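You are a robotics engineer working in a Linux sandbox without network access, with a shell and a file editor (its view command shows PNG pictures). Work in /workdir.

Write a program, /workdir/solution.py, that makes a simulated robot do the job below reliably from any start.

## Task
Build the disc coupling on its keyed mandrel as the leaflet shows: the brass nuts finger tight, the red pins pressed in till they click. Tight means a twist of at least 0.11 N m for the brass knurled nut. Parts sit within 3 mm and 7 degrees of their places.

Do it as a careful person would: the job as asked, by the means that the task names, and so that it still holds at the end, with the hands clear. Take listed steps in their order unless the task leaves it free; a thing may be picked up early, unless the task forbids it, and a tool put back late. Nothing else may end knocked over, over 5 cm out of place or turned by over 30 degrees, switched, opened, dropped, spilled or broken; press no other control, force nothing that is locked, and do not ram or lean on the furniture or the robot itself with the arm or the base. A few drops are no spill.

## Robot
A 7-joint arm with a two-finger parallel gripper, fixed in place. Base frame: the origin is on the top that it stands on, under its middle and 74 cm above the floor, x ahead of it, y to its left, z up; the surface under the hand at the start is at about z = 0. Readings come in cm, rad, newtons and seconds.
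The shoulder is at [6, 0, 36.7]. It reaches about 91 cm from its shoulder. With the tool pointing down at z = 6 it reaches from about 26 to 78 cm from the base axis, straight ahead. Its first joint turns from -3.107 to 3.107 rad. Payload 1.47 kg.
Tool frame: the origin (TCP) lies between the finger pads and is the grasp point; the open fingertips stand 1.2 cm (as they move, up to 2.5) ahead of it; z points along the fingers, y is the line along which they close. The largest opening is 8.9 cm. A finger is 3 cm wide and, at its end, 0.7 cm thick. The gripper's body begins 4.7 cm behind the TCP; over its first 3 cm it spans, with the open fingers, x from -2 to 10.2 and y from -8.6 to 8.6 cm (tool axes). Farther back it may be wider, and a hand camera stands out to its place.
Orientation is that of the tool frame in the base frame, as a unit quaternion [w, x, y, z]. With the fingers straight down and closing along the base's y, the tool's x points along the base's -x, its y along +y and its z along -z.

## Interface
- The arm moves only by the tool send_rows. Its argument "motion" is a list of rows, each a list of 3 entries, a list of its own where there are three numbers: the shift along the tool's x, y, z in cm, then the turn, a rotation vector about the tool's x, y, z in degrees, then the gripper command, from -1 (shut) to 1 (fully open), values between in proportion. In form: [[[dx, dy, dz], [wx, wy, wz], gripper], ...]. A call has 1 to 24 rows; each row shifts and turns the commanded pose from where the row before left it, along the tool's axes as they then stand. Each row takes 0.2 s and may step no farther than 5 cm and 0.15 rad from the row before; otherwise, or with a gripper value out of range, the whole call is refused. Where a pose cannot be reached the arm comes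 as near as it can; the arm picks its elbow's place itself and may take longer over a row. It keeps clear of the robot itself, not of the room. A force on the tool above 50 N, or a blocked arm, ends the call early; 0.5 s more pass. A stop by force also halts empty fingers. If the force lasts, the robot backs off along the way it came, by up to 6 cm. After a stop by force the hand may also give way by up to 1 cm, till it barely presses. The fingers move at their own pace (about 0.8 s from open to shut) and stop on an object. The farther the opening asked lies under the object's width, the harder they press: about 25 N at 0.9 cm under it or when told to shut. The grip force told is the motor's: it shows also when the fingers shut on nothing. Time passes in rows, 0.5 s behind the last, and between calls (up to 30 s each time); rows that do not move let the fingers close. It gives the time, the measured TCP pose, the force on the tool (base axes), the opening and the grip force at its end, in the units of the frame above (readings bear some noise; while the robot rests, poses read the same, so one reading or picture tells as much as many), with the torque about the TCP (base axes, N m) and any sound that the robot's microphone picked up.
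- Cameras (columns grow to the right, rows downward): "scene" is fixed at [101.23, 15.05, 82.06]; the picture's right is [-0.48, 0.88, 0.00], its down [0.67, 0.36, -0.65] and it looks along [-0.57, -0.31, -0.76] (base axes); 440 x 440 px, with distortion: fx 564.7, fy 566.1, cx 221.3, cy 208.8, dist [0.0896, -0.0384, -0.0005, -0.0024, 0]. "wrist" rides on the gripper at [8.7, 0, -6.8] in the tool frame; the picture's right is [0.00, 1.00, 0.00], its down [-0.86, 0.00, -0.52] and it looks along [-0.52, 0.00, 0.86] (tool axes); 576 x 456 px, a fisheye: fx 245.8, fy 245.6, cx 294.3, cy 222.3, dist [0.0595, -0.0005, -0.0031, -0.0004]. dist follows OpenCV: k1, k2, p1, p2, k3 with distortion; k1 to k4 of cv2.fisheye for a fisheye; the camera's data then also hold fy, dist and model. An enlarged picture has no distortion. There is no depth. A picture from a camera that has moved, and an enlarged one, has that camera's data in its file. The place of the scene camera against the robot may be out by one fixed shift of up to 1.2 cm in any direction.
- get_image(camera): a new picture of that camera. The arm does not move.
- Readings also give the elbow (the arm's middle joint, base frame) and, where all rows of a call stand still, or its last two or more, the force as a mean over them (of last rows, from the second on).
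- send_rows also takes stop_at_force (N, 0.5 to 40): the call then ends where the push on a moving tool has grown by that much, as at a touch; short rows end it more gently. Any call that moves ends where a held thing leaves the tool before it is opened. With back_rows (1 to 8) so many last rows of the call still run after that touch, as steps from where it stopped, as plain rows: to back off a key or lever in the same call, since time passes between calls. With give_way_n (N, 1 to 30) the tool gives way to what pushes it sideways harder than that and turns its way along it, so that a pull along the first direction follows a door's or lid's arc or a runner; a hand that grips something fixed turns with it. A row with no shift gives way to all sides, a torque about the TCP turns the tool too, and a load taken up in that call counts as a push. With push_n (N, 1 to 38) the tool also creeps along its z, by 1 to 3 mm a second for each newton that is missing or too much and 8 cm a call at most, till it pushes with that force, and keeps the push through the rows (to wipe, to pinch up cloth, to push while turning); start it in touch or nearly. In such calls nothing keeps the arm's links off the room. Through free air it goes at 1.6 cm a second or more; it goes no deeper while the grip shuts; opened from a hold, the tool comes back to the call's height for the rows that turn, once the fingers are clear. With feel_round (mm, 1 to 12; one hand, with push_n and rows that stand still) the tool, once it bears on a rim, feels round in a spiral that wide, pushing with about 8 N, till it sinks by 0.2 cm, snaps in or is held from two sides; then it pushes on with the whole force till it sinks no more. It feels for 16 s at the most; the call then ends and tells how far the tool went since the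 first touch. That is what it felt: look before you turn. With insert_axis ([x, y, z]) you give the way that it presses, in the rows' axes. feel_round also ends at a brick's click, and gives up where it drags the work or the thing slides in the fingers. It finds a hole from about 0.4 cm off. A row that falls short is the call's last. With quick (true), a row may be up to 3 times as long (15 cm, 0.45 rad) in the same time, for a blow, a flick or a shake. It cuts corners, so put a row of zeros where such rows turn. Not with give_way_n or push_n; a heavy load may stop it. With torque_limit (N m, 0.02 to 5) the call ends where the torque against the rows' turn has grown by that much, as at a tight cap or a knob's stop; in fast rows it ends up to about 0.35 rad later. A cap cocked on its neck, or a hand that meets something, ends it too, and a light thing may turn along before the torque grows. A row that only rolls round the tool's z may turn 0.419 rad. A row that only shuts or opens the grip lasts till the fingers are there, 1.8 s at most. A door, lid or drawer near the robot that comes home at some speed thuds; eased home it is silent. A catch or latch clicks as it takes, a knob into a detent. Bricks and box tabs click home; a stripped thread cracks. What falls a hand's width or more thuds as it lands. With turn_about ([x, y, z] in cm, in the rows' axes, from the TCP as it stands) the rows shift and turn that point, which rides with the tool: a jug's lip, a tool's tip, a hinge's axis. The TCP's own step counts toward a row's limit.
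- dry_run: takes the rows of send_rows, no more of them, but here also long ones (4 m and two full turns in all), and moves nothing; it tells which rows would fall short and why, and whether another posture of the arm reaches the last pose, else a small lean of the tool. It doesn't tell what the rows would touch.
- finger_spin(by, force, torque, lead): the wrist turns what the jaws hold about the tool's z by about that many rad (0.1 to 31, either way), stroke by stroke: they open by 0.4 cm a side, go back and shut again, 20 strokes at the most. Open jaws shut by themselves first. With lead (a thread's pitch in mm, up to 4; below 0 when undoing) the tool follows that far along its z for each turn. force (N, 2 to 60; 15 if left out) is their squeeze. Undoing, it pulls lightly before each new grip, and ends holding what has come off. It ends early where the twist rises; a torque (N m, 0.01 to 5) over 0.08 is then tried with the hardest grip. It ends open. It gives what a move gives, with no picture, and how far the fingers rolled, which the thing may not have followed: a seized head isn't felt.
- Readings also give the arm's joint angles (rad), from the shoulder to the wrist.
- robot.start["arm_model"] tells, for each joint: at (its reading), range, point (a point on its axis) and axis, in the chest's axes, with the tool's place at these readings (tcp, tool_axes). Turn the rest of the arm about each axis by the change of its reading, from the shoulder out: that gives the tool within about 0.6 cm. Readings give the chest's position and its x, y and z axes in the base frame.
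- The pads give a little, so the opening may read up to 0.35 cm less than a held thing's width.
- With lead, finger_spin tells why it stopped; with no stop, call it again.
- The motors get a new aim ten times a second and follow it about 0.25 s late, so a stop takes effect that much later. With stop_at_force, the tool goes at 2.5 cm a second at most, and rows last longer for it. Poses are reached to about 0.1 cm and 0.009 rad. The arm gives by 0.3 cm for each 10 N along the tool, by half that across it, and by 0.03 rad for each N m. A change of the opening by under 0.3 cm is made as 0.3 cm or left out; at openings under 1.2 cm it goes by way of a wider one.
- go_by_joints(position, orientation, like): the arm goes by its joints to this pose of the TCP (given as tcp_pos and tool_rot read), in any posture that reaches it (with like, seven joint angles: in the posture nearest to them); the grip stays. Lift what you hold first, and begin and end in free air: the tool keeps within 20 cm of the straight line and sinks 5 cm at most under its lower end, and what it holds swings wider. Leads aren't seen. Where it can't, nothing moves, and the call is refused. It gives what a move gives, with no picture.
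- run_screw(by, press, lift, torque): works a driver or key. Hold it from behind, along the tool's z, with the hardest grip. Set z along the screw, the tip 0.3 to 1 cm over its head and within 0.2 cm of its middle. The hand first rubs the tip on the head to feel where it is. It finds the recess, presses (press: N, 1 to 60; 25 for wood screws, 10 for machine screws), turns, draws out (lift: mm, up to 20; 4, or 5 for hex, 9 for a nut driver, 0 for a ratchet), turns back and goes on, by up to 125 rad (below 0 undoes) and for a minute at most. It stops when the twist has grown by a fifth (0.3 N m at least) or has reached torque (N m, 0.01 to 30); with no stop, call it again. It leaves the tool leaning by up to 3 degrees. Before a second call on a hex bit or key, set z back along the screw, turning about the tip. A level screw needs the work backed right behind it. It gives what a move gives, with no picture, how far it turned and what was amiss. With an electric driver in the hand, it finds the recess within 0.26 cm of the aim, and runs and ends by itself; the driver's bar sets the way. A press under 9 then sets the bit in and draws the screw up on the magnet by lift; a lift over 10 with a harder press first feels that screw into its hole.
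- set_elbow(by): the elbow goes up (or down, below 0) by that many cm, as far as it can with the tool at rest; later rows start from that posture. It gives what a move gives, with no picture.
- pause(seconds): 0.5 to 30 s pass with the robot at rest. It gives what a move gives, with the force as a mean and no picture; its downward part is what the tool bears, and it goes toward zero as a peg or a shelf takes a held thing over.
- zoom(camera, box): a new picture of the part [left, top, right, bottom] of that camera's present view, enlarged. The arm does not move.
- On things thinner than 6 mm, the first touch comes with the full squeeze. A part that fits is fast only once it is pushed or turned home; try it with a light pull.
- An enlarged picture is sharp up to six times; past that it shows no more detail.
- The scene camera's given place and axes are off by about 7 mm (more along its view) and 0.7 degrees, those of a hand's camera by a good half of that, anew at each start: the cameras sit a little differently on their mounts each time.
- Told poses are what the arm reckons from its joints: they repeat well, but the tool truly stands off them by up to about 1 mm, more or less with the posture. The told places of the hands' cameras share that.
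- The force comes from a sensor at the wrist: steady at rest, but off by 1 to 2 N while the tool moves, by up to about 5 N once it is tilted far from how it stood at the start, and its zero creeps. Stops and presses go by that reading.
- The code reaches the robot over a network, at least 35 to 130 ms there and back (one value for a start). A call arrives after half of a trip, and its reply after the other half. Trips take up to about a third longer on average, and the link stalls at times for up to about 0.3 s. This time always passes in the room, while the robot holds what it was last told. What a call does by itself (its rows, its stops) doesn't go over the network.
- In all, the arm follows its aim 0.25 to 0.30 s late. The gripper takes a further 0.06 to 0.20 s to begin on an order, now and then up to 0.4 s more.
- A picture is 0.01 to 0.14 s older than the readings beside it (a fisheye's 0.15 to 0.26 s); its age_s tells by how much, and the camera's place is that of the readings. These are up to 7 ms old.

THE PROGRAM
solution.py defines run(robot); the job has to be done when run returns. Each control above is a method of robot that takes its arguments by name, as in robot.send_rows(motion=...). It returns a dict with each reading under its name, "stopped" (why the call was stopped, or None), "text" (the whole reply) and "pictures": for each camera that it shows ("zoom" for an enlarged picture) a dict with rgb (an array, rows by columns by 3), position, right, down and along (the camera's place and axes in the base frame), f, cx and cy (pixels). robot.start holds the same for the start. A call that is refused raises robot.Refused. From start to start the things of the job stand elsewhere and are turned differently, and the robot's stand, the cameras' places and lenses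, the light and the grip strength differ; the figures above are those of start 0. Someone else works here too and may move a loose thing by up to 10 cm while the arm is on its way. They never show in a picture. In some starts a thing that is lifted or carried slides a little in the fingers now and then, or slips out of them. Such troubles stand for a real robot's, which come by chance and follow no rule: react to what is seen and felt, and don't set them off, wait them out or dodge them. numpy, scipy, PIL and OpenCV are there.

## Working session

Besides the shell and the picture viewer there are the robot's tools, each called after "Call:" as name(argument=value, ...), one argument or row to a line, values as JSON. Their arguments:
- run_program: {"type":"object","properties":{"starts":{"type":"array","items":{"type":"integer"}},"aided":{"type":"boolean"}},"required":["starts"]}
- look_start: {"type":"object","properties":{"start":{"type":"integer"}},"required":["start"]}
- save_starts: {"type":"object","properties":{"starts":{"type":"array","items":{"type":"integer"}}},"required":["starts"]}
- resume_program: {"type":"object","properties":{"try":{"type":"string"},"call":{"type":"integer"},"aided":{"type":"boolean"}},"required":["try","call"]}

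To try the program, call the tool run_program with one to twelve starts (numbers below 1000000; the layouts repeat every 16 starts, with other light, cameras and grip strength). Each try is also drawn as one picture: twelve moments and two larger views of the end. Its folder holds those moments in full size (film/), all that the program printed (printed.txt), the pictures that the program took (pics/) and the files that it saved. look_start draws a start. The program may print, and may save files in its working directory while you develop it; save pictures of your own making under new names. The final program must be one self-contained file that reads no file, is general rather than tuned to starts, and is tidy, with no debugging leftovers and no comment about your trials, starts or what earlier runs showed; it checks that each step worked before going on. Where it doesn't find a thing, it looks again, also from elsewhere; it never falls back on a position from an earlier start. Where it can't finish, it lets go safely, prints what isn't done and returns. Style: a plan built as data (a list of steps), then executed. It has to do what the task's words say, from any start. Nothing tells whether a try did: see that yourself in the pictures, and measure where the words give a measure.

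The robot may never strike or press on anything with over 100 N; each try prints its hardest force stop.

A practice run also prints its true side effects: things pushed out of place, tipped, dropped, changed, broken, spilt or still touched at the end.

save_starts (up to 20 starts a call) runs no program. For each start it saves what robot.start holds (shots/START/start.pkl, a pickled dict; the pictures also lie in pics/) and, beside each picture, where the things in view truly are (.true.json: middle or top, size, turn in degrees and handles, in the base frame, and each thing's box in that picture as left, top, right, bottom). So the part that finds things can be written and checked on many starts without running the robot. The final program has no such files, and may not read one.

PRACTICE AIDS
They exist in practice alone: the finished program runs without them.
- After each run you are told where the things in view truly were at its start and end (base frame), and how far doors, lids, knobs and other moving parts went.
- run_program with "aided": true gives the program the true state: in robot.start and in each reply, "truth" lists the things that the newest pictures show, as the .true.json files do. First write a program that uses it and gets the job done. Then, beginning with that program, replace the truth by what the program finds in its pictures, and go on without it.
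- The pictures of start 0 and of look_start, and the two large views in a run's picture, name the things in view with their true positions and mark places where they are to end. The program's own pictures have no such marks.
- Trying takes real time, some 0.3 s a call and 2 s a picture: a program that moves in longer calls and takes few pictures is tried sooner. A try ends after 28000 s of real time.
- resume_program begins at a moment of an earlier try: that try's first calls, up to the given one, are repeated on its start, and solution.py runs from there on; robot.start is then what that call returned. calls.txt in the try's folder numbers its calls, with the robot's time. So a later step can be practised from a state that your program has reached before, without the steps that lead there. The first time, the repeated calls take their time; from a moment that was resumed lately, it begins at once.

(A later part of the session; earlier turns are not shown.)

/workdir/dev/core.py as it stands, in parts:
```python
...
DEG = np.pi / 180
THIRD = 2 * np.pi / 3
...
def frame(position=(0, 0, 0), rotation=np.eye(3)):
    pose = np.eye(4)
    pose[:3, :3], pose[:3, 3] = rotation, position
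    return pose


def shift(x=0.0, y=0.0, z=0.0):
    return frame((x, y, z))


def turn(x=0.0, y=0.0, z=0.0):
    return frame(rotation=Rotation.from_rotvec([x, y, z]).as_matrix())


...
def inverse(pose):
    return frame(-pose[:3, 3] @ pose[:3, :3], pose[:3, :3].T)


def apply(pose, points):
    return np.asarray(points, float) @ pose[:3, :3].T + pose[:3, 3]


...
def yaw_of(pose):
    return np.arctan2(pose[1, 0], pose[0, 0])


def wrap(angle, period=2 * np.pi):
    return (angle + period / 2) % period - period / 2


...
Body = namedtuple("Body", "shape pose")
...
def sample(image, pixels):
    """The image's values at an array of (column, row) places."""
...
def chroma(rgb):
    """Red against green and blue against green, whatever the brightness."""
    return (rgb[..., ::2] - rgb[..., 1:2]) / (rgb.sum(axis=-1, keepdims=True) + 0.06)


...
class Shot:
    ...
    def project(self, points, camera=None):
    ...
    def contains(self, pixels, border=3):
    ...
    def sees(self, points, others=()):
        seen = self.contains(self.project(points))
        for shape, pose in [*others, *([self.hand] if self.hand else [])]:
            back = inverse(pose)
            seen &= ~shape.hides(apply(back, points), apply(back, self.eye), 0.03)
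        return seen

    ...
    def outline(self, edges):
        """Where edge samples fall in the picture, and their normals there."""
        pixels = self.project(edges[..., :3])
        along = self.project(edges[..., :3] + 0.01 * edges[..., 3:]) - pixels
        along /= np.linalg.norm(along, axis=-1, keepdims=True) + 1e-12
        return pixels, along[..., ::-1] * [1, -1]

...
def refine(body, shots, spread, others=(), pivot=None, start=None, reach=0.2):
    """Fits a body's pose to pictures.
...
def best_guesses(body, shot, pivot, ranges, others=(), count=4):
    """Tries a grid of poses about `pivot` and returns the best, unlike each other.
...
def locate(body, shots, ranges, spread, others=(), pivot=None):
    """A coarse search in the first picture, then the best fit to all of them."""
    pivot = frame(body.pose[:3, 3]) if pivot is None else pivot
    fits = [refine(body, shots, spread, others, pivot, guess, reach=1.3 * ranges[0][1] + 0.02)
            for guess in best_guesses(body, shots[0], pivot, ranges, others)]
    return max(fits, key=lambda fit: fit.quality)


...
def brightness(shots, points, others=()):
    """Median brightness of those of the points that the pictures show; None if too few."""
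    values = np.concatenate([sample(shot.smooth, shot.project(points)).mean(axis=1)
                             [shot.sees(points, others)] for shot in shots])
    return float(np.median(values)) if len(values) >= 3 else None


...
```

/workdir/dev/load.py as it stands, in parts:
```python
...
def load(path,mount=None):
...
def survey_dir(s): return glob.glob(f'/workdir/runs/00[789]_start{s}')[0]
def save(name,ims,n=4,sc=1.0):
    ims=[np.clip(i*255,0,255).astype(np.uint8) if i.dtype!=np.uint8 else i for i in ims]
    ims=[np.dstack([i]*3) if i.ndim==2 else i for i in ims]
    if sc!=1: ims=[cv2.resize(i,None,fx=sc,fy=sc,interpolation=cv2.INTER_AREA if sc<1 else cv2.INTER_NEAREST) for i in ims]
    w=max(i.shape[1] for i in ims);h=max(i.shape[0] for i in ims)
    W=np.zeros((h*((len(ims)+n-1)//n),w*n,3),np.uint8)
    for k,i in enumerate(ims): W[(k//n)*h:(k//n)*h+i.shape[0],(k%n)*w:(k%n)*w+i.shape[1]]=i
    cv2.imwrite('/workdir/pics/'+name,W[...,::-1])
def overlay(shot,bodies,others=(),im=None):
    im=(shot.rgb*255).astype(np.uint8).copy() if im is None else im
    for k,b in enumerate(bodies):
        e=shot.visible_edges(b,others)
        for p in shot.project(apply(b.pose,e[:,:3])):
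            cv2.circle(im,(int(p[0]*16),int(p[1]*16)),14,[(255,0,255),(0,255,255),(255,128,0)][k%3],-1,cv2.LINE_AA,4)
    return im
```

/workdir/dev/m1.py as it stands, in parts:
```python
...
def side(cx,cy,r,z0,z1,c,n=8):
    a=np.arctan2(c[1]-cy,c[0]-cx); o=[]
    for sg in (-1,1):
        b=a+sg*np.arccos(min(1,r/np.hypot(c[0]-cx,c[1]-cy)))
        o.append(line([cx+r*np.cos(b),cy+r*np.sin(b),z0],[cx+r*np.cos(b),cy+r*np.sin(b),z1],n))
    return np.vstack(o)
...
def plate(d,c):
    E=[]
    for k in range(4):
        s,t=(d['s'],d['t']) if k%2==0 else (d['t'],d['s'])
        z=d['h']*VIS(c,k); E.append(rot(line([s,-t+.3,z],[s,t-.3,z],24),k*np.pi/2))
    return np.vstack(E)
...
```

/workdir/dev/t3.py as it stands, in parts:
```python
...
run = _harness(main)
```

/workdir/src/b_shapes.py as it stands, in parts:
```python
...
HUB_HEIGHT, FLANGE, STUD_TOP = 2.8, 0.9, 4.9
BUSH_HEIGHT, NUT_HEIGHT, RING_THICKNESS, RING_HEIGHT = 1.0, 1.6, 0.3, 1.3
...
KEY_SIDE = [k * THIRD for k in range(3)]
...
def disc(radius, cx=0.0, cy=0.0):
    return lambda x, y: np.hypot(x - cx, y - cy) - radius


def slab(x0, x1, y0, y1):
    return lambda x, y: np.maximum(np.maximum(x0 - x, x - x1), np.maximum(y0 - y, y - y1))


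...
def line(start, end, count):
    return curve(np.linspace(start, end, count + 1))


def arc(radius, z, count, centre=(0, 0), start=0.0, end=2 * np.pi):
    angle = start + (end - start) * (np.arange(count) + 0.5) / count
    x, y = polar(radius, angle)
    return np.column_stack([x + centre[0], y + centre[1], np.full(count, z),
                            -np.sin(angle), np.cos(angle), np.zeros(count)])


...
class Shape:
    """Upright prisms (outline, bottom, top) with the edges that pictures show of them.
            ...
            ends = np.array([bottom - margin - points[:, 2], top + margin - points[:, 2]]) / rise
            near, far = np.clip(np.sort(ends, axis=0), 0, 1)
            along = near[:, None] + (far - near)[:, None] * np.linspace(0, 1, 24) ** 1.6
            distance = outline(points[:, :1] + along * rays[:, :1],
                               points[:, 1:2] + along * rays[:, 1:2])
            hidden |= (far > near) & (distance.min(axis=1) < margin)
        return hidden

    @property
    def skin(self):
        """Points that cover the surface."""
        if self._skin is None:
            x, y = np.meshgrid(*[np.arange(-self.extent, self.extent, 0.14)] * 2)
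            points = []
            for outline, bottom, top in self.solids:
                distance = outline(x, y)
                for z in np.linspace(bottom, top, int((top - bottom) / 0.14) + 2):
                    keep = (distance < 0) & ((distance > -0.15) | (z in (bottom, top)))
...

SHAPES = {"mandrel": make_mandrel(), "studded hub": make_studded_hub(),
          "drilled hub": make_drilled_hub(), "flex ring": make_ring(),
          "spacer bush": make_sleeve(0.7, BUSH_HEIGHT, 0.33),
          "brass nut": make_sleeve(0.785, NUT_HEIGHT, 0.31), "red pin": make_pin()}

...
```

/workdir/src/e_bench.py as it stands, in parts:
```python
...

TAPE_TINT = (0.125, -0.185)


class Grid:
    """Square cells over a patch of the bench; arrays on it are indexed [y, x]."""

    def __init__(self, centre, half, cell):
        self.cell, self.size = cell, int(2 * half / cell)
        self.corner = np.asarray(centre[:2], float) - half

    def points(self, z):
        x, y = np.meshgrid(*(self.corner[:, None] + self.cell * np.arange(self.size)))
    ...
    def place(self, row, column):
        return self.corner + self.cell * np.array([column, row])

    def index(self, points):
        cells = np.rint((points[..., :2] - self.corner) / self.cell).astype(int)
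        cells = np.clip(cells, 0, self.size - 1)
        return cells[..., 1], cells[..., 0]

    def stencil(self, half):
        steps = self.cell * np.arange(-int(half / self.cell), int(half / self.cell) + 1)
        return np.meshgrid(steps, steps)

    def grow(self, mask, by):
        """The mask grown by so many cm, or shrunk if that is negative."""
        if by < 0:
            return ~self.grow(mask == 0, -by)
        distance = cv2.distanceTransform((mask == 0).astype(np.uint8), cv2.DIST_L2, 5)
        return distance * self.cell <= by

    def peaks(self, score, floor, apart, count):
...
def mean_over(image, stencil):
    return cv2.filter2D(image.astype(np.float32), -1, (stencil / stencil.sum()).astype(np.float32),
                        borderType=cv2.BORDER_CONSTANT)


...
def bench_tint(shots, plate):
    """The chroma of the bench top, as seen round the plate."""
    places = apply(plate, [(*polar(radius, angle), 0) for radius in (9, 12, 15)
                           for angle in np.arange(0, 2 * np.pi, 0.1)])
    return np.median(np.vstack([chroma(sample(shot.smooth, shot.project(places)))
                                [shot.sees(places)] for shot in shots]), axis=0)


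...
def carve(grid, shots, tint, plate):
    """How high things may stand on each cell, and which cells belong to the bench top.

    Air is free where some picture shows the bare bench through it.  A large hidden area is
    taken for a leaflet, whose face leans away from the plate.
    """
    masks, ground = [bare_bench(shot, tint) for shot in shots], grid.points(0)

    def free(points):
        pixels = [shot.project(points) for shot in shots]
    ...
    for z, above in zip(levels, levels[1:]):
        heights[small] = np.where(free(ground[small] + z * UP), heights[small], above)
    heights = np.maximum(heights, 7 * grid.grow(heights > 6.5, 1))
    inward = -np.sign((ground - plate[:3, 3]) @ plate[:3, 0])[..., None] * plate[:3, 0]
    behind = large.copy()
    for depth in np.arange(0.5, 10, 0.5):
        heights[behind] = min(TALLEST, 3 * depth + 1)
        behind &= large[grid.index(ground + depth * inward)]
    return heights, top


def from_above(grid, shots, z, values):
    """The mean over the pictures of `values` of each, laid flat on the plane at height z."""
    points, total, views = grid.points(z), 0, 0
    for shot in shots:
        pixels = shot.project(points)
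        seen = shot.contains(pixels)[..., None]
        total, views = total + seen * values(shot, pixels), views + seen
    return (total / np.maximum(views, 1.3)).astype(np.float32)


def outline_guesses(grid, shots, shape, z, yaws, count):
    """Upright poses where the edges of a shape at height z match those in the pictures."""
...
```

View /workdir/pics/a.png

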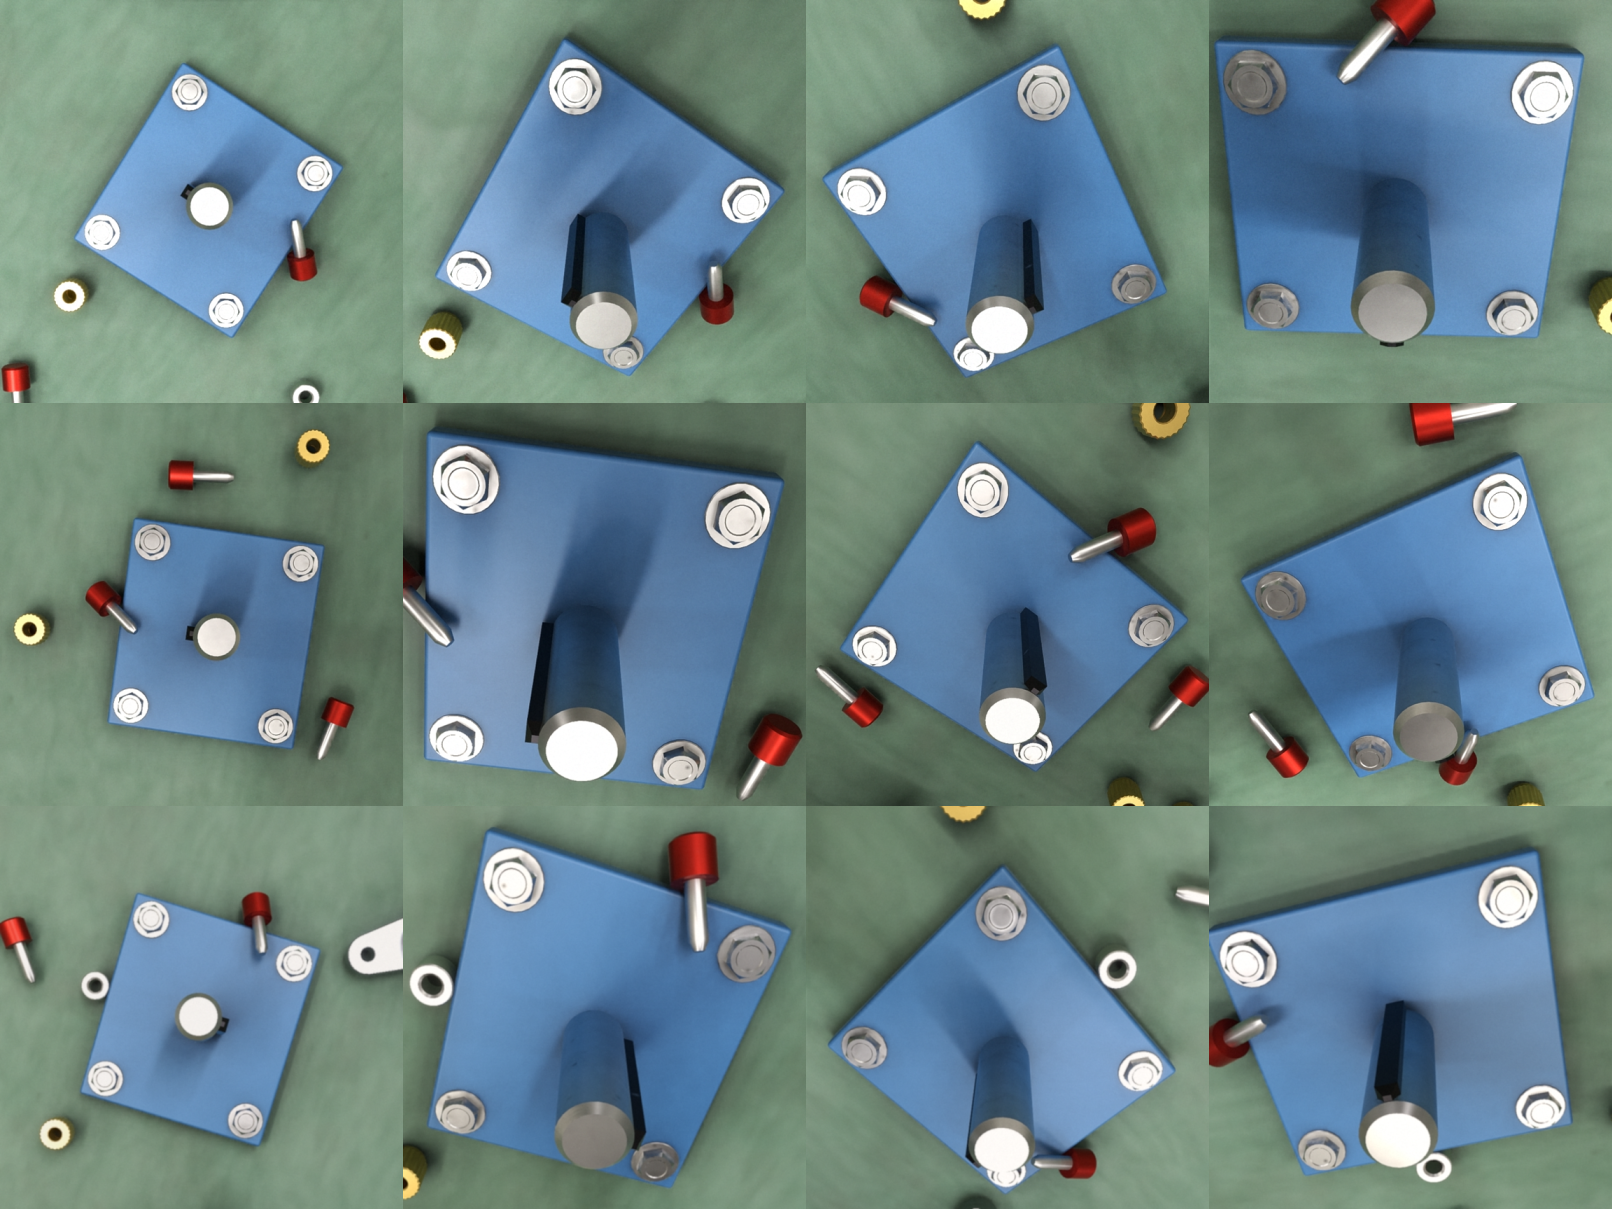

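```bash
cd /workdir; python3 - <<'E'
p='src/b_shapes.py'; s=open(p).read()
s=s.replace('''SHAPES = {"mandrel"''','''def make_block(height):
    corners = [(2, -5.8, height), (2, 5.8, height), (-2, 5.8, height), (-2, -5.8, height)]
    return Shape([(slab(-2, 2, -5.8, 5.8), 0, height)],
                 [line(corners[k - 1], corners[k], 36 if k % 2 else 14) for k in range(4)],
                 extent=6.3)


SHAPES = {"nut block": make_block(1.0), "pin block": make_block(2.4), "mandrel"''')
s=s.replace('''    @property
    def skin''','''    def covers(self, point, margin):
        """Whether a point lies over or under the shape, grown by `margin`."""
        return any(outline(point[0], point[1]) < margin for outline, _, _ in self.solids)

    @property
    def skin''')
open(p,'w').write(s)
p='src/e_bench.py'; s=open(p).read()
s+='''

class Part:
    """A thing of the job and where it was last seen."""

    def __init__(self, kind, pose):
        self.kind, self.shape, self.pose = kind, SHAPES[kind], pose

    @property
    def body(self):
        return Body(self.shape, self.pose)

    @property
    def middle(self):
        """The middle of a sleeve or of a pin's head; for other things, that of the foot."""
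        return apply(self.pose, (0, 0, WAIST.get(self.kind, 0)))

    @property
    def upright(self):
        return self.pose[2, 2] > 0.95


def lying(kind, place, heading=0.0, pitch=0.0):
    """The pose of a sleeve or pin on its side, with its lower end towards `heading`."""
    return (shift(*place[:2], RADIUS[kind] + 0.45 * abs(pitch)) @ turn(z=heading)
            @ turn(y=-np.pi / 2 - pitch) @ shift(z=-WAIST[kind]))


def locate_lying(kind, place, shots, others=()):
    """Fits a sleeve or pin on its side, whichever way it points, flat or propped up."""
    fits = []
    for pitch in (0, 22 * DEG):
        part = Part(kind, lying(kind, place, pitch=pitch))
        ranges = {0: (0.3, 0.1), 1: (0.3, 0.1), 5: (np.pi, 5 * DEG)}
        for guess in best_guesses(part.body, shots[0], frame(part.middle), ranges, count=2):
            fits.append(refine_lying(Part(kind, guess), shots, others))
    return max(fits, key=lambda fit: fit.quality)


def refine_lying(part, shots, others=()):
    pivot = frame(part.middle) @ turn(z=np.arctan2(*part.pose[1::-1, 2]))
    propped = abs(part.pose[2, 2]) > 0.1
    spread = [0.3, 0.3, 0.1 if propped else 0.02, 1e-4, 0.1 if propped else 0.005, 0.2]
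    return refine(part.body, shots, spread, others, pivot)


def turn_to_keyway(pose, shots, others=()):
    """The hub's pose among three like ones that has the dark keyway on its x axis."""
    slot = [(x, y, HUB_HEIGHT) for x in (1.13, 1.2, 1.27) for y in (-0.15, 0, 0.15)]
    poses = [pose @ turn(z=angle) for angle in KEY_SIDE]
    return min(poses, key=lambda p: brightness(shots, apply(p, slot), others) or 1)


def is_brass(part, shots, tint):
    """Whether a sleeve's top looks yellow from some side."""
    points = apply(part.pose, arc(0.55, 2 * WAIST[part.kind], 12)[:, :3])
    return any(np.median(chroma(sample(shot.smooth, shot.project(points)))[:, 1]) < tint[1] - 0.02
               for shot in shots if shot.sees(points).all())


def facing(shots, place):
    """The pictures that show a place, the one from straightest above first."""
    return sorted((shot for shot in shots if shot.sees(np.array([place], float))[0]),
                  key=lambda shot: np.hypot(*(shot.eye - place)[:2]))


def find_parts(shots, plate, tint, wanted, is_open):
    """Looks for so many loose things of each kind wherever `is_open` allows."""
    grid, found = Grid(plate[:3, 3], 48, 0.125), []

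    def vacant(place):
        return is_open(place) and not any(
            part.shape.covers(apply(inverse(part.pose), place), 0.2) for part in found)

    for kind, (z, symmetry, least) in OUTLINES.items():
        if not wanted.get(kind):
            continue
        shape, fits = SHAPES[kind], []
        for guess in outline_guesses(grid, shots, shape, z, np.arange(0, symmetry, 3 * DEG),
                                     24 if kind in WAIST else 3):
            views = facing(shots, guess[:3, 3])
            if views and vacant(guess[:3, 3]):
                fits.append(refine(Body(shape, guess), views, [0.3, 0.3, 0.01, 1e-4, 1e-4, 0.1]))
        parts = [Part(kind, turn_to_keyway(pose, shots) if "hub" in kind else pose)
                 for pose, quality in sorted(fits, key=lambda fit: -fit.quality) if quality > least]
        found += [part for part in parts if kind not in WAIST
                  or is_brass(part, shots, tint) == (kind == "brass nut")][:wanted[kind]]
    redness = from_above(grid, shots, 1.0, lambda s, at: chroma(sample(s.smooth, at))[..., :1])
    redness = mean_over(np.minimum(redness[..., 0], 0.4), disc(0.6)(*grid.stencil(0.7)) < 0)
    heads = [np.array([*grid.place(*cell), 0.7]) for cell in grid.peaks(redness, 0.2, 1.2, 12)]
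    fits = [locate_lying("red pin", head, facing(shots, head))
            for head in heads if is_open(head) and facing(shots, head)]
    return found + [Part("red pin", pose) for pose, quality in sorted(fits, key=lambda f: -f.quality)
                    if quality > 0.45][:wanted.get("red pin", 0)]
'''
s=s.replace('''TAPE_TINT = (0.125, -0.185)
''','''TAPE_TINT = (0.125, -0.185)
WAIST = {"spacer bush": BUSH_HEIGHT / 2, "brass nut": NUT_HEIGHT / 2, "red pin": 2.6}
RADIUS = {"spacer bush": 0.7, "brass nut": 0.8, "red pin": 0.7}
# For each kind: the height of its telling outline, its symmetry and the least fit accepted.
OUTLINES = {"pin block": (2.4, np.pi, 0.55), "nut block": (1.0, np.pi, 0.55),
            "studded hub": (HUB_HEIGHT, THIRD, 0.6), "drilled hub": (FLANGE, THIRD, 0.6),
            "flex ring": (RING_THICKNESS, THIRD, 0.6), "brass nut": (NUT_HEIGHT, DEG, 0.58),
            "spacer bush": (BUSH_HEIGHT, DEG, 0.62)}
''')
open(p,'w').write(s)
E
cd dev; cat > k5.py <<'E'
from load import *
import time,sys
cal=pickle.load(open('cal.pkl','rb'))
NAMES={'studded hub':'studded hub','drilled hub':'drilled hub','flex ring':'bushed flex ring','spacer bush':'spacer bush','brass nut':'brass knurled nut','red pin':'red drive pin','pin block':'pin block','nut block':'nut block'}
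W={'studded hub':1,'drilled hub':1,'flex ring':1,'spacer bush':4,'brass nut':4,'red pin':4,'pin block':1,'nut block':1}
def check(s):
    log,shots,truth,m=load(survey_dir(s)); m.error=cal[s][1]; plate=cal[s][0]
    w=[z for z in shots[1:13] if z.kind=='zoom']; t=time.time()
    grid=Grid(plate[:3,3],66,.4); tint=bench_tint(shots[1:13],plate); H,top=carve(grid,shots[1:13],tint,plate)
    def is_open(p):
        l=apply(inverse(plate),p)
        return top[grid.index(p)] and H[grid.index(p)]<9.5 and slab(-4.8,4.8,-5.2,5.2)(l[0],l[1])>0
    parts=find_parts(w,plate,tint,W,is_open); o=[]; worst=0
    for p in parts:
        P=p.shape.skin; c=apply(p.pose,(P.min(0)+P.max(0))/2)
        near=min([th for th in truth if th['name']==NAMES[p.kind]],key=lambda th:np.hypot(*(np.array(th['centre'][:2])-c[:2])))
        d=np.hypot(*(np.array(near['centre'][:2])-c[:2]))
        if d>.35: o.append(f'FALSE {p.kind} {c.round(1)} {d:.1f}')
        else: worst=max(worst,d)
        if 'hub' in p.kind or 'ring' in p.kind:
            e=wrap(yaw_of(p.pose)-near['yaw']*DEG)/DEG
            o.append(f'{p.kind[:4]} {e:.0f}')
        if p.kind=='red pin':
            o.append(f"pin {wrap(np.arctan2(-p.pose[1,2],-p.pose[0,2])-(near['yaw']+90)*DEG)/DEG:.0f}/{np.arccos(p.pose[2,2])/DEG-near['tilt']:.0f}")
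    n=[sum(p.kind==k for p in parts) for k in W]
    return f'{s} {n} {worst:.2f} {time.time()-t:.1f}s '+' '.join(o)
from multiprocessing import Pool
cv2.setNumThreads(1)
for l in Pool(2).imap(check,list(map(int,sys.argv[1:])) or range(16)): print(l)
E
OMP_NUM_THREADS=1 OPENBLAS_NUM_THREADS=1 python3 k5.py
```

```text
0 [1, 1, 1, 3, 3, 3, 1, 1] 0.24 26.5s stud -90 dril -89 flex 150 pin -180/0 pin -2/0 FALSE red pin [ 22.4 -44.1   1.2] 20.3 pin 30/21
1 [1, 1, 1, 3, 3, 2, 1, 1] 0.23 26.7s stud -90 dril -90 flex 150 pin -89/0 pin -2/-0
2 [1, 1, 1, 4, 3, 2, 1, 1] 0.23 26.8s stud -90 dril -90 flex 31 FALSE spacer bush [44.  -7.   0.5] 12.9 pin -38/-0 pin -88/15
3 [1, 1, 1, 4, 3, 3, 1, 1] 0.17 25.4s stud -90 dril -90 flex 150 FALSE spacer bush [ 18.4 -17.6   0.5] 15.5 pin -1/0 pin -87/0 pin -84/-0
4 [1, 1, 1, 4, 3, 3, 1, 1] 0.14 26.8s stud -90 dril -90 flex 150 FALSE spacer bush [ 28.4 -44.    0.5] 16.0 FALSE red pin [ 43.5 -19.2   0.7] 0.4 pin -1/-0 pin -92/0 pin -88/0
5 [1, 1, 1, 4, 2, 3, 1, 1] 0.14 25.9s stud -90 dril -90 flex -90 FALSE spacer bush [36.   9.   0.5] 31.2 pin -87/0 pin -89/0 pin 177/0
6 [1, 1, 1, 3, 3, 2, 1, 1] 0.08 25.6s stud -90 dril -90 flex 150 pin -91/0 pin -91/0
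7 [1, 1, 1, 4, 3, 2, 1, 1] 0.11 25.9s stud -90 dril -90 flex -90 FALSE spacer bush [ 46.6 -19.2   0.5] 9.4 pin -90/-0 pin -91/-0
8 [1, 1, 1, 3, 3, 3, 1, 1] 0.19 24.1s stud -90 dril -89 flex 150 pin -92/-0 pin -177/-0 pin 54/-21
9 [1, 1, 1, 4, 3, 3, 1, 1] 0.20 23.5s stud -90 dril -90 flex 150 FALSE spacer bush [21.5 16.7  0.5] 13.3 pin -179/0 pin -87/0 pin -87/22
10 [1, 1, 1, 4, 3, 3, 1, 1] 0.22 23.0s stud -90 dril -91 flex -90 FALSE spacer bush [ 35.5 -27.6   0.5] 9.3 pin -91/0 FALSE red pin [ 35.8 -26.7   0.7] 0.4 pin -94/-0 pin 177/20
11 [1, 1, 1, 4, 2, 3, 1, 1] 0.15 20.0s stud -90 dril -90 flex 150 FALSE spacer bush [ 32.2 -25.6   0.5] 5.8 pin -94/-0 pin -179/21 pin -97/-0
12 [1, 1, 1, 4, 3, 4, 1, 1] 0.12 25.8s stud -90 dril -90 flex 150 FALSE spacer bush [ 34.  -15.6   0.5] 14.8 FALSE red pin [ 34.2 -16.5   1.2] 12.1 pin -20/23 FALSE red pin [27.8 -5.2  0.7] 1.5 pin 177/-0 pin 2/0 pin -91/0
13 [1, 1, 1, 4, 3, 3, 1, 1] 0.18 26.2s stud -90 dril -89 flex 30 FALSE spacer bush [ 15.7 -20.5   0.5] 7.8 pin -93/0 pin 6/19 pin 1/-0
14 [1, 1, 1, 4, 3, 3, 1, 1] 0.14 25.4s stud -90 dril -90 flex 30 FALSE spacer bush [ 33.6 -29.4   0.5] 15.7 pin 2/0 pin 63/0 pin -91/18
15 [1, 1, 1, 3, 3, 3, 1, 1] 0.13 25.3s stud -90 dril -90 flex 30 pin -90/0 pin 116/-5 pin -61/-0
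```

```bash
cd /workdir/dev; cat > k6.py <<'E'
from load import *
import time,sys
cal=pickle.load(open('cal.pkl','rb'))
ims=[]
for s in (1,2,6,7,5,11):
    log,shots,truth,m=load(survey_dir(s)); m.error=cal[s][1]; plate=cal[s][0]
    w=[z for z in shots[1:13] if z.kind=='zoom']; tint=bench_tint(shots[1:13],plate)
    if s in (5,11):
        for t in truth:
            if 'knurled' in t['name']:
                g=shift(*t['centre'][:2]); v=facing(w,g[:3,3]); f=refine(Body(SHAPES['brass nut'],g),v,[0.3, 0.3, 0.01, 1e-4, 1e-4, 0.1])
                print(s,t['centre'],len(v),round(f.quality,2),is_brass(Part('brass nut',f.pose),w,tint))
        continue
    grid=Grid(plate[:3,3],48,.125)
    redness = from_above(grid, w, 1.0, lambda s, at: chroma(sample(s.smooth, at))[..., :1])
    redness = mean_over(np.minimum(redness[..., 0], 0.4), disc(0.6)(*grid.stencil(0.7)) < 0)
    for c in grid.peaks(redness,.15,1.2,6):
        h=np.array([*grid.place(*c),.7]); v=facing(w,h)
        if not v: print(s,h,'unseen'); continue
        f=locate_lying('red pin',h,v); print(s,h.round(1),round(redness[c],2),len(v),round(f.quality,2))
        if f.quality<.6 and redness[c]>.25:
            p=v[0].project(h).astype(int); im=overlay(v[0],[Body(SHAPES['red pin'],f.pose)]); ims.append(im[max(0,p[1]-50):p[1]+50,max(0,p[0]-50):p[0]+50])
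save('a.png',ims,5,3)
E
python3 k6.py
```

```text
1 [  4.8 -56.3   0.7] 0.4 2 0.51
1 [ 20.3 -32.9   0.7] 0.39 4 0.44
1 [ 10.8 -29.3   0.7] 0.39 3 0.5
1 [ -4.3 -69.9   0.7] 0.23 1 0.55
1 [ -2.7 -66.9   0.7] 0.22 1 0.61
1 [  3.2 -73.    0.7] 0.18 1 0.54
2 [ 23.5 -24.2   0.7] 0.4 3 0.46
2 [44.  -7.   0.7] 0.4 2 0.52
2 [ 29.8 -39.    0.7] 0.39 2 0.45
2 [  7.  -42.2   0.7] 0.27 1 0.55
2 [  8.9 -37.3   0.7] 0.21 1 0.48
2 [ 14.3 -48.6   0.7] 0.16 1 0.63
6 [ 7.3 64.9  0.7] 0.4 2 0.49
6 [32.4 74.1  0.7] 0.39 4 0.45
6 [49.7 68.4  0.7] 0.38 2 0.5
6 [18.2 95.4  0.7] 0.29 1 0.53
6 [-0.2 87.9  0.7] 0.29 1 0.76
6 [23.5 99.7  0.7] 0.29 1 0.58
7 [ 46.6 -19.2   0.7] 0.39 2 0.53
7 [ 30.4 -38.3   0.7] 0.38 1 0.7
7 [ 23.3 -28.8   0.7] 0.37 3 0.44
7 [ 13.3 -48.2   0.7] 0.21 1 0.54
7 [  6.8 -41.2   0.7] 0.18 2 0.43
7 [ 20.7 -59.2   0.7] 0.17 1 0.57
5 [50.4, -24.5, 0.8] 4 0.74 True
5 [55.0, -3.7, 0.8] 2 0.8 False
5 [36.1, -26.4, 0.8] 3 0.67 True
11 [32.1, -25.6, 0.8] 1 0.86 False
11 [53.1, -14.2, 0.8] 2 0.82 True
11 [45.7, -40.3, 0.8] 2 0.77 True
```

View /workdir/pics/a.png

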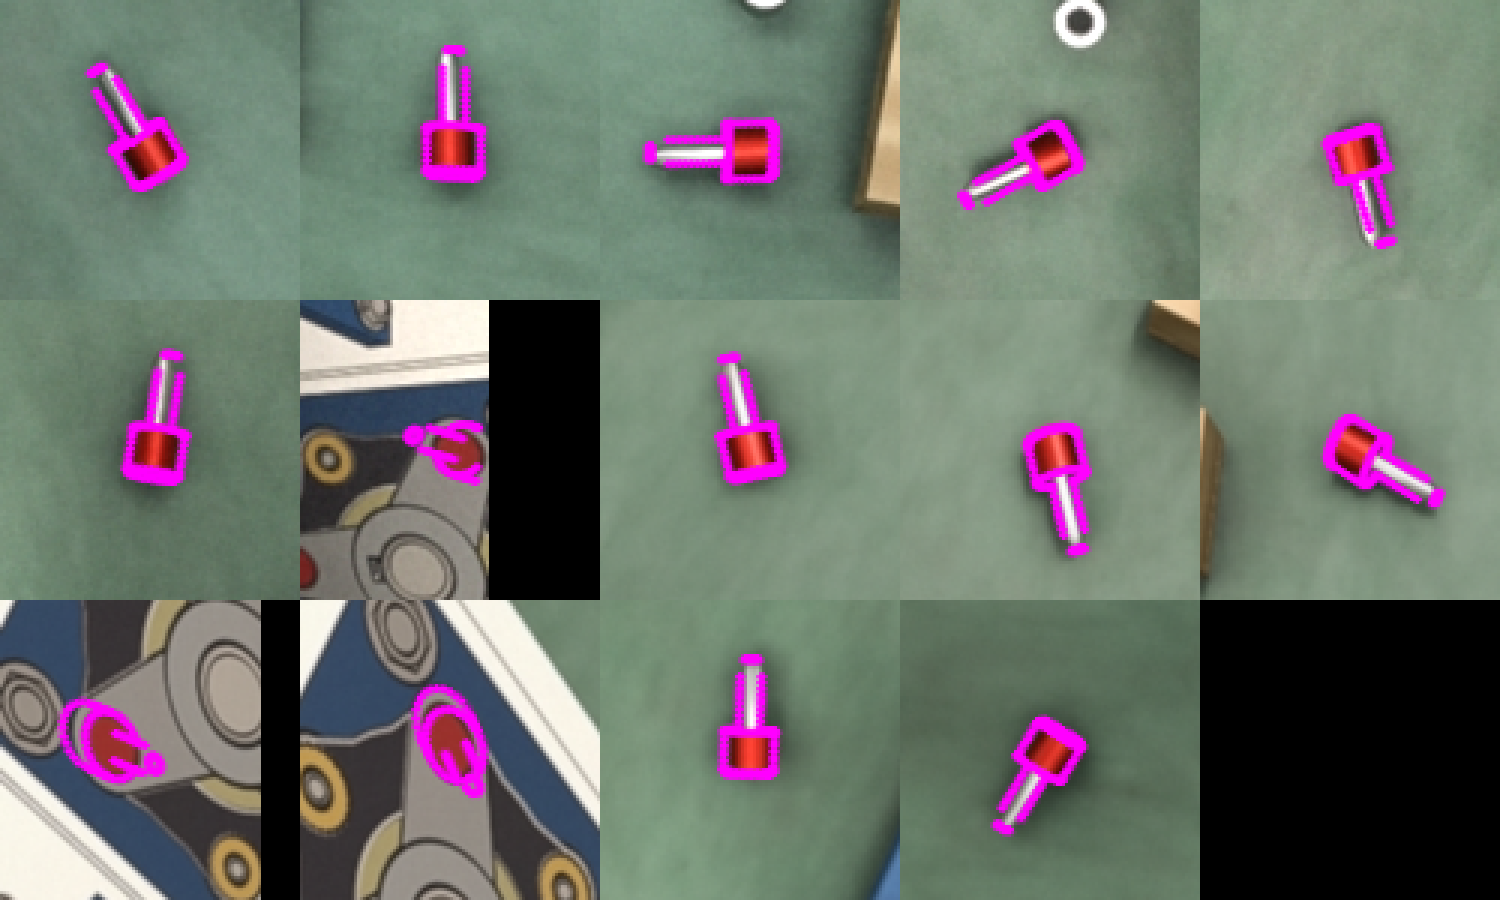

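```bash
cd /workdir; python3 - <<'E'
p='src/e_bench.py'; s=open(p).read()
a=s.index('def find_parts(')
s=s[:a]+'''def find_pins(grid, shots, plate, is_open):
    redness = from_above(grid, shots, 1.0, lambda s, at: chroma(sample(s.smooth, at))[..., :1])
    redness = mean_over(np.minimum(redness[..., 0], 0.4), disc(0.6)(*grid.stencil(0.7)) < 0)
    heads = [np.array([*grid.place(*cell), 0.7]) for cell in grid.peaks(redness, 0.2, 1.2, 12)]
    return [Part("red pin", locate_lying("red pin", head, facing(shots, head)[:3], plate).pose)
            for head in heads if is_open(head) and facing(shots, head)]


def find_parts(shots, plate, tint, is_open):
    """The loose things that stand or lie wherever `is_open` allows, the surest first."""
    grid, rated = Grid(plate[:3, 3], 46, 0.125), []
    found = find_pins(grid, shots, plate, is_open)

    def vacant(pose):
        return is_open(pose[:3, 3]) and not any(part.covers(pose[:3, 3]) for part in found)

    for sleeves in (False, True):
        for kind, (z, symmetry) in OUTLINES.items():
            if (kind in WAIST) != sleeves:
                continue
            yaws = np.arange(0, symmetry, 4 * DEG)
            for guess in outline_guesses(grid, shots, SHAPES[kind], z, yaws, 20 if sleeves else 2):
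                views = facing(shots, guess[:3, 3])[:3]
                if views and vacant(guess):
                    pose, quality = refine(Body(SHAPES[kind], guess), views, UPRIGHT)
                    part = Part(kind, turn_to_keyway(pose, views) if "hub" in kind else pose)
                    if sleeves and is_brass(part, views, tint):
                        quality += 0.15 if kind == "brass nut" else -0.3
                    rated.append((quality, part))
        for quality, part in sorted(rated, key=lambda pair: -pair[0]):
            if quality > 0.6 and vacant(part.pose):
                found.append(part)
    return found
'''
a=s.index('# For each kind: the height'); b=s.index('class Grid')
s=s[:a]+'''# For each kind, the height of its telling outline and the turn after which that repeats.
OUTLINES = {"pin block": (2.4, np.pi), "nut block": (1.0, np.pi),
            "studded hub": (HUB_HEIGHT, THIRD), "drilled hub": (FLANGE, THIRD),
            "flex ring": (RING_THICKNESS, THIRD), "brass nut": (NUT_HEIGHT, DEG),
            "spacer bush": (BUSH_HEIGHT, DEG)}
UPRIGHT = [0.3, 0.3, 0.01, 1e-4, 1e-4, 0.1]


'''+s[b:]
s=s.replace('''        return self.pose[2, 2] > 0.95
''','''        return self.pose[2, 2] > 0.95

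    def covers(self, place, margin=0.4):
        """Whether the part, seen from above, comes within `margin` of a place."""
        points = apply(self.pose, self.shape.skin)
        return np.hypot(*(points[:, :2] - place[:2]).T).min() < margin
''')
s=s.replace('''def locate_lying(kind, place, shots, others=()):
    """Fits a sleeve or pin on its side, whichever way it points, flat or propped up."""
    fits = []
    for pitch in (0, 22 * DEG):
        part = Part(kind, lying(kind, place, pitch=pitch))
        ranges = {0: (0.3, 0.1), 1: (0.3, 0.1), 5: (np.pi, 5 * DEG)}
        for guess in best_guesses(part.body, shots[0], frame(part.middle), ranges, count=2):
            fits.append(refine_lying(Part(kind, guess), shots, others))
    return max(fits, key=lambda fit: fit.quality)


def refine_lying(part, shots, others=()):
    pivot = frame(part.middle) @ turn(z=np.arctan2(*part.pose[1::-1, 2]))
    propped = abs(part.pose[2, 2]) > 0.1
    spread = [0.3, 0.3, 0.1 if propped else 0.02, 1e-4, 0.1 if propped else 0.005, 0.2]
    return refine(part.body, shots, spread, others, pivot)
''','''def locate_lying(kind, place, shots, plate):
    """Fits a sleeve or pin on its side, whichever way it points, flat or propped on the plate."""
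    flat, fits = Part(kind, lying(kind, place)), []
    ranges = {0: (0.3, 0.1), 1: (0.3, 0.1), 5: (np.pi, 5 * DEG)}
    for guess in best_guesses(flat.body, shots[0], frame(flat.middle), ranges, count=3):
        heading, middle = np.arctan2(*-guess[1::-1, 2]), Part(kind, guess).middle
        propped = SHAPES["mandrel"].covers(apply(inverse(plate), guess[:3, 3]), 0.2)
        body = Body(flat.shape, lying(kind, middle, heading, 22 * DEG * propped))
        spread = [0.3, 0.3, 0.02 + 0.1 * propped, 1e-4, 0.005 + 0.1 * propped, 0.2]
        fits.append(refine(body, shots, spread, pivot=frame(middle) @ turn(z=heading)))
    return max(fits, key=lambda fit: fit.quality)
''')
s=s.replace("    return heights, top\n","    return heights, top & ~grid.grow(large, -1.5)\n").replace("and which cells belong to the bench top.","and on which cells parts may lie.")
s=s.replace('''    points, total, views = grid.points(z), 0, 0
    for shot in shots:
        pixels = shot.project(points)
        seen = shot.contains(pixels)[..., None]
        total, views = total + seen * values(shot, pixels), views + seen
    return (total / np.maximum(views, 1.3)).astype(np.float32)
''','''    points = grid.points(z)
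    total, views = np.zeros((2, *points.shape[:2], 2), np.float32)
    for shot in shots:
        coarse = shot.contains(shot.project(points[::8, ::8]))
        left, top, width, height = 8 * np.array(cv2.boundingRect(coarse.astype(np.uint8)))
        window = np.s_[top:top + height, left:left + width]
        if width:
            pixels = shot.project(points[window])
            seen = shot.contains(pixels)[..., None]
            total[window] += seen * values(shot, pixels)
            views[window] += seen
    return total / np.maximum(views, 1.3)
''').replace("chroma(sample(s.smooth, at))[..., :1])","chroma(sample(s.smooth, at)))")
open(p,'w').write(s)
E
cd dev; python3 - <<'E'
s=open('k5.py').read()
s=s.replace("top[grid.index(p)] and H[grid.index(p)]<9.5 and","top[grid.index(p)] and").replace("find_parts(w,plate,tint,W,is_open)","find_parts(w,plate,tint,is_open)")
s=s.replace('''wrap(np.arctan2(-p.pose[1,2],-p.pose[0,2])-(near['yaw']+90)*DEG)/DEG:.0f}/{''','')
open('k5.py','w').write(s)
E
export OMP_NUM_THREADS=1 OPENBLAS_NUM_THREADS=1; python3 k5.py; cat > k7.py <<'E'
import cProfile,pstats
exec(open('k5.py').read().split('from multi')[0])
cv2.setNumThreads(1)
cProfile.run('check(3)','prof'); pstats.Stats('prof').sort_stats('tottime').print_stats(10)
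E
python3 k7.py | tail -14 | cut -c1-150
```

```text
0 [1, 1, 2, 3, 3, 3, 1, 1] 0.24 14.0s FALSE red pin [ 38.8 -23.8   0.7] 1.7 pin -0 pin 0 pin 0 dril -89 flex 150 stud -90 flex 150
1 [1, 1, 2, 3, 3, 3, 1, 1] 0.23 14.8s pin 0 pin 0 pin -0 stud -90 flex 150 dril -90 flex 150
2 [1, 1, 2, 3, 4, 3, 1, 1] 0.31 14.6s pin 0 pin -0 pin 0 stud -90 flex 31 dril -90 flex 31 FALSE brass nut [ 61.7 -59.7   0.8] 25.7
3 [1, 1, 2, 3, 4, 3, 1, 1] 0.17 15.6s pin -0 pin 0 pin 0 stud -90 flex 150 dril -90 flex 150 FALSE brass nut [ 65.1 -56.4   0.8] 15.9
4 [1, 1, 2, 3, 4, 3, 1, 1] 0.14 15.8s pin 0 pin 0 FALSE red pin [ 43.5 -19.2   0.7] 0.4 pin -0 flex 150 stud -90 dril -90 flex 150 FALSE brass nut [ 61.6 -66.9   0.8] 38.0
5 [1, 1, 2, 3, 4, 3, 1, 1] 0.10 15.3s pin 0 pin -0 pin 0 flex -90 dril -90 stud -90 flex -90 FALSE brass nut [ 68.7 -52.7   0.8] 33.6
6 [1, 1, 2, 3, 4, 3, 1, 1] 0.08 16.2s pin 0 pin -0 pin 0 stud -90 flex 150 dril -90 flex 150 FALSE brass nut [-10.4  30.4   0.8] 27.1
7 [1, 1, 2, 3, 3, 3, 1, 1] 0.12 17.1s pin 0 pin -0 pin -0 flex -90 stud -90 dril -90 flex -90
8 [1, 1, 2, 3, 4, 3, 1, 1] 0.19 16.0s pin -0 pin -0 pin 1 stud -90 flex 150 dril -89 flex 150 FALSE brass nut [ 68.7 -45.7   0.8] 26.6
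9 [1, 1, 2, 3, 4, 3, 1, 1] 0.20 15.0s FALSE red pin [21.3 15.7  0.7] 0.4 pin 0 pin 0 pin 0 stud -90 flex 150 dril -90 flex 150 FALSE brass nut [ 65.2 -49.3   0.8] 9.3
10 [1, 1, 2, 3, 4, 3, 1, 0] 0.22 14.9s FALSE red pin [22.4 -6.7  0.7] 1.5 pin 0 FALSE red pin [ 35.8 -26.7   0.7] 0.4 pin -0 pin 0 dril -90 stud -90 flex -90 flex -90 FALSE brass nut [ 68.7 -45.8   0.8] 15.0
11 [1, 1, 2, 3, 4, 4, 1, 1] 0.14 14.9s pin -0 pin 0 pin -0 FALSE red pin [ 10.9 -32.1   0.7] 26.4 pin -0 flex 150 stud -90 dril -90 flex 150 FALSE brass nut [ 65.2 -56.4   0.8] 25.3
12 [1, 1, 2, 3, 3, 3, 1, 1] 0.12 16.1s FALSE red pin [27.8 -5.2  0.7] 1.5 pin -0 pin 0 pin 0 stud -90 flex 150 dril -90 flex 150
13 [1, 1, 2, 3, 4, 3, 1, 1] 0.18 14.1s pin 0 pin -0 pin 0 stud -90 flex 30 dril -89 flex 30 FALSE brass nut [ 61.6 -59.8   0.8] 16.3
14 [1, 1, 2, 3, 4, 3, 1, 1] 0.14 13.6s FALSE red pin [ 47.1 -29.7   1.3] 1.2 pin 21 pin 0 pin 0 stud -90 flex 30 dril -90 flex 30 FALSE brass nut [ 65.1 -63.4   0.8] 30.8
15 [1, 1, 2, 3, 4, 3, 1, 1] 0.29 14.0s pin -0 pin -9 pin 0 flex 30 stud -90 dril -90 flex 30 FALSE brass nut [28.8 -4.2  0.8] 27.2

   ncalls  tottime  percall  cumtime  percall filename:lineno(function)
      365    9.577    0.026    9.577    0.026 {filter2D}
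    16998    1.273    0.000    1.273    0.000 {method 'reduce' of 'numpy.ufunc' objects}
     5319    0.501    0.000    0.922    0.000 /workdir/dev/core.py:391(project)
    12170    0.353    0.000    0.357    0.000 /workdir/dev/core.py:53(apply)
     1643    0.325    0.000    0.325    0.000 {remap}
     1179    0.307    0.000    0.744    0.001 /workdir/dev/core.py:185(hides)
    11465    0.280    0.000    0.280    0.000 {built-in method numpy.array}
        8    0.263    0.033    1.953    0.244 /workdir/dev/core.py:897(from_above)
      575    0.157    0.000    9.799    0.017 {built-in method builtins.sum}
       72    0.134    0.002    0.288    0.004 /workdir/dev/core.py:348(chroma)
```

```bash
cd /workdir; python3 - <<'E'
p='src/e_bench.py'; s=open(p).read()
a=s.index('def locate_lying('); b=s.index('def turn_to_keyway')
s=s[:a]+'''def shank_heading(head, shots):
    """The way from a pin's head along which a narrow streak stands out from its ground."""
    headings = np.arange(0, 2 * np.pi, 4 * DEG)
    strip = np.array([[(x, y, 0) for x in np.arange(1.0, 2.3, 0.2)] for y in (-0.55, 0, 0.55)])
    points, score = np.array([head + apply(turn(z=heading), strip) for heading in headings]), 0
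    for shot in shots:
        left, middle, right = np.moveaxis(sample(shot.features, shot.project(points)), 1, 0)
        score += np.minimum(*np.linalg.norm([middle - left, middle - right], axis=-1)).mean(axis=1)
    return headings[(score + np.roll(score, 1) + np.roll(score, -1)).argmax()]


def locate_lying(kind, place, heading, shots, plate, others=()):
    """Fits a sleeve or pin on its side, flat or propped on the plate."""
    flat = lying(kind, place, heading)
    propped = SHAPES["mandrel"].covers(apply(inverse(plate), flat[:3, 3]), 0.1)
    part = Part(kind, lying(kind, place, heading, 22 * DEG * propped))
    ranges = {0: (0.3, 0.1), 1: (0.3, 0.1), 5: (10 * DEG, 3 * DEG)}
    spread = [0.3, 0.3, 0.02 + 0.1 * propped, 1e-4, 0.005 + 0.1 * propped, 0.2]
    return locate(part.body, shots, ranges, spread, others, frame(part.middle) @ turn(z=heading))


'''+s[b:]
a=s.index('def is_brass('); b=s.index('def facing(')
s=s[:a]+'''def blueness(part, shots, tint):
    """How much bluer than the bench a sleeve's top looks, in the view where it is least so."""
    points = apply(part.pose, arc(0.55, 2 * WAIST[part.kind], 12)[:, :3])
    return min(np.median(chroma(sample(shot.smooth, shot.project(points)))[:, 1]) - tint[1]
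               for shot in shots)


'''+s[b:]
a=s.index('def find_pins(')
s=s[:a]+'''def find_pins(shots, plate, is_open):
    grid, pins = Grid(plate[:3, 3], SEARCH_RANGE, 0.125), []
    redness = from_above(grid, shots, 1.0, lambda shot, at: chroma(sample(shot.smooth, at)))
    redness = mean_over(np.minimum(redness[..., 0], 0.4), disc(0.6)(*grid.stencil(0.7)) < 0)
    for cell in grid.peaks(redness, 0.23, 1.2, 12):
        head = np.array([*grid.place(*cell), 0.9])
        views = facing(shots, head)[:3]
        if views and is_open(head):
            fit = locate_lying("red pin", head, shank_heading(head, views), views, plate)
            pins.append(Part("red pin", fit.pose))
    return pins


def rate_upright(kind, shots, plate, tint, is_open):
    """Upright things of a kind that the pictures may show, each with the quality of its fit."""
    (z, symmetry), sleeve = OUTLINES[kind], kind in WAIST
    grid = Grid(plate[:3, 3], SEARCH_RANGE, 0.125 if sleeve else 0.2)
    yaws = np.arange(0, symmetry, 4 * DEG)
    for guess in outline_guesses(grid, shots, SHAPES[kind], z, yaws, 20 if sleeve else 2):
        views = facing(shots, guess[:3, 3])[:3]
        if views and is_open(guess[:3, 3]):
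            pose, quality = refine(Body(SHAPES[kind], guess), views, UPRIGHT, reach=0.25)
            part = Part(kind, turn_to_keyway(pose, views) if "hub" in kind else pose)
            blue = blueness(part, views, tint) if sleeve else 0
            if blue < -0.02:
                quality += 0.15 if kind == "brass nut" else -0.3
            if blue < 0.12:
                yield quality, part


def find_parts(shots, plate, tint, is_open):
    """The loose things that stand or lie wherever `is_open` allows, the surest first."""
    found = find_pins(shots, plate, is_open)

    def vacant(place):
        return is_open(place) and not any(part.covers(place) for part in found)

    for kinds in (OUTLINES.keys() - WAIST.keys(), OUTLINES.keys() & WAIST.keys()):
        rated = [pair for kind in kinds for pair in rate_upright(kind, shots, plate, tint, vacant)]
        for quality, part in sorted(rated, key=lambda pair: -pair[0]):
            if quality > 0.6 and vacant(part.middle):
                found.append(part)
    return found
'''
s=s.replace('''        points = apply(self.pose, self.shape.skin)
''','''        points = np.vstack([apply(self.pose, self.shape.skin), self.middle])
''').replace("TAPE_TINT = (0.125, -0.185)\n","SEARCH_RANGE, TAPE_TINT = 46, (0.125, -0.185)\n")
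open(p,'w').write(s)
E
cd dev; export OMP_NUM_THREADS=1 OPENBLAS_NUM_THREADS=1; python3 k5.py | sed 's/pin -\?[01] //g; s/stud -90//; s/dril -\(89\|90\|91\)//'
```

```text
0 [1, 1, 1, 3, 3, 3, 1, 1] 0.24 8.9s  flex 150 
1 [1, 1, 1, 3, 3, 3, 1, 1] 0.23 8.9s  flex 150 
2 [1, 1, 1, 3, 3, 3, 1, 1] 0.23 7.9s  flex 31 
3 [1, 1, 1, 3, 3, 3, 1, 1] 0.17 8.4s  flex 150 
4 [1, 1, 1, 3, 3, 3, 1, 1] 0.11 6.9s FALSE red pin [ 43.5 -19.2   0.7] 0.4 flex 150  
5 [1, 1, 1, 3, 4, 3, 1, 1] 0.14 6.7s flex -90   FALSE brass nut [ 68.7 -52.7   0.8] 33.6
6 [1, 1, 1, 3, 3, 3, 1, 1] 0.11 9.0s FALSE red pin [49.8 67.3  0.7] 0.4  flex 150 
7 [1, 1, 1, 3, 3, 3, 1, 1] 0.12 10.1s flex -90  
8 [1, 1, 1, 3, 4, 3, 1, 1] 0.18 9.4s   flex -151 FALSE brass nut [ 68.7 -45.7   0.8] 26.6
9 [1, 1, 1, 3, 4, 3, 1, 1] 0.20 7.5s FALSE red pin [21.3 15.7  0.7] 0.4   flex 150 FALSE brass nut [ 65.2 -49.3   0.8] 9.3
10 [1, 1, 1, 3, 4, 3, 1, 0] 0.24 7.9s FALSE red pin [ 35.8 -26.7   0.7] 0.4   flex -90 FALSE brass nut [ 68.7 -45.8   0.8] 15.0
11 [1, 1, 1, 3, 3, 3, 1, 1] 0.18 6.9s flex 150  
12 [1, 1, 1, 3, 3, 3, 1, 1] 0.14 8.4s  flex 150 
13 [1, 1, 1, 3, 3, 3, 1, 1] 0.18 8.8s  flex 30 
14 [1, 1, 1, 3, 3, 3, 1, 1] 0.14 7.0s  flex 30 
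15 [1, 1, 1, 3, 3, 3, 1, 1] 0.24 7.5s pin -7 flex 30  
```

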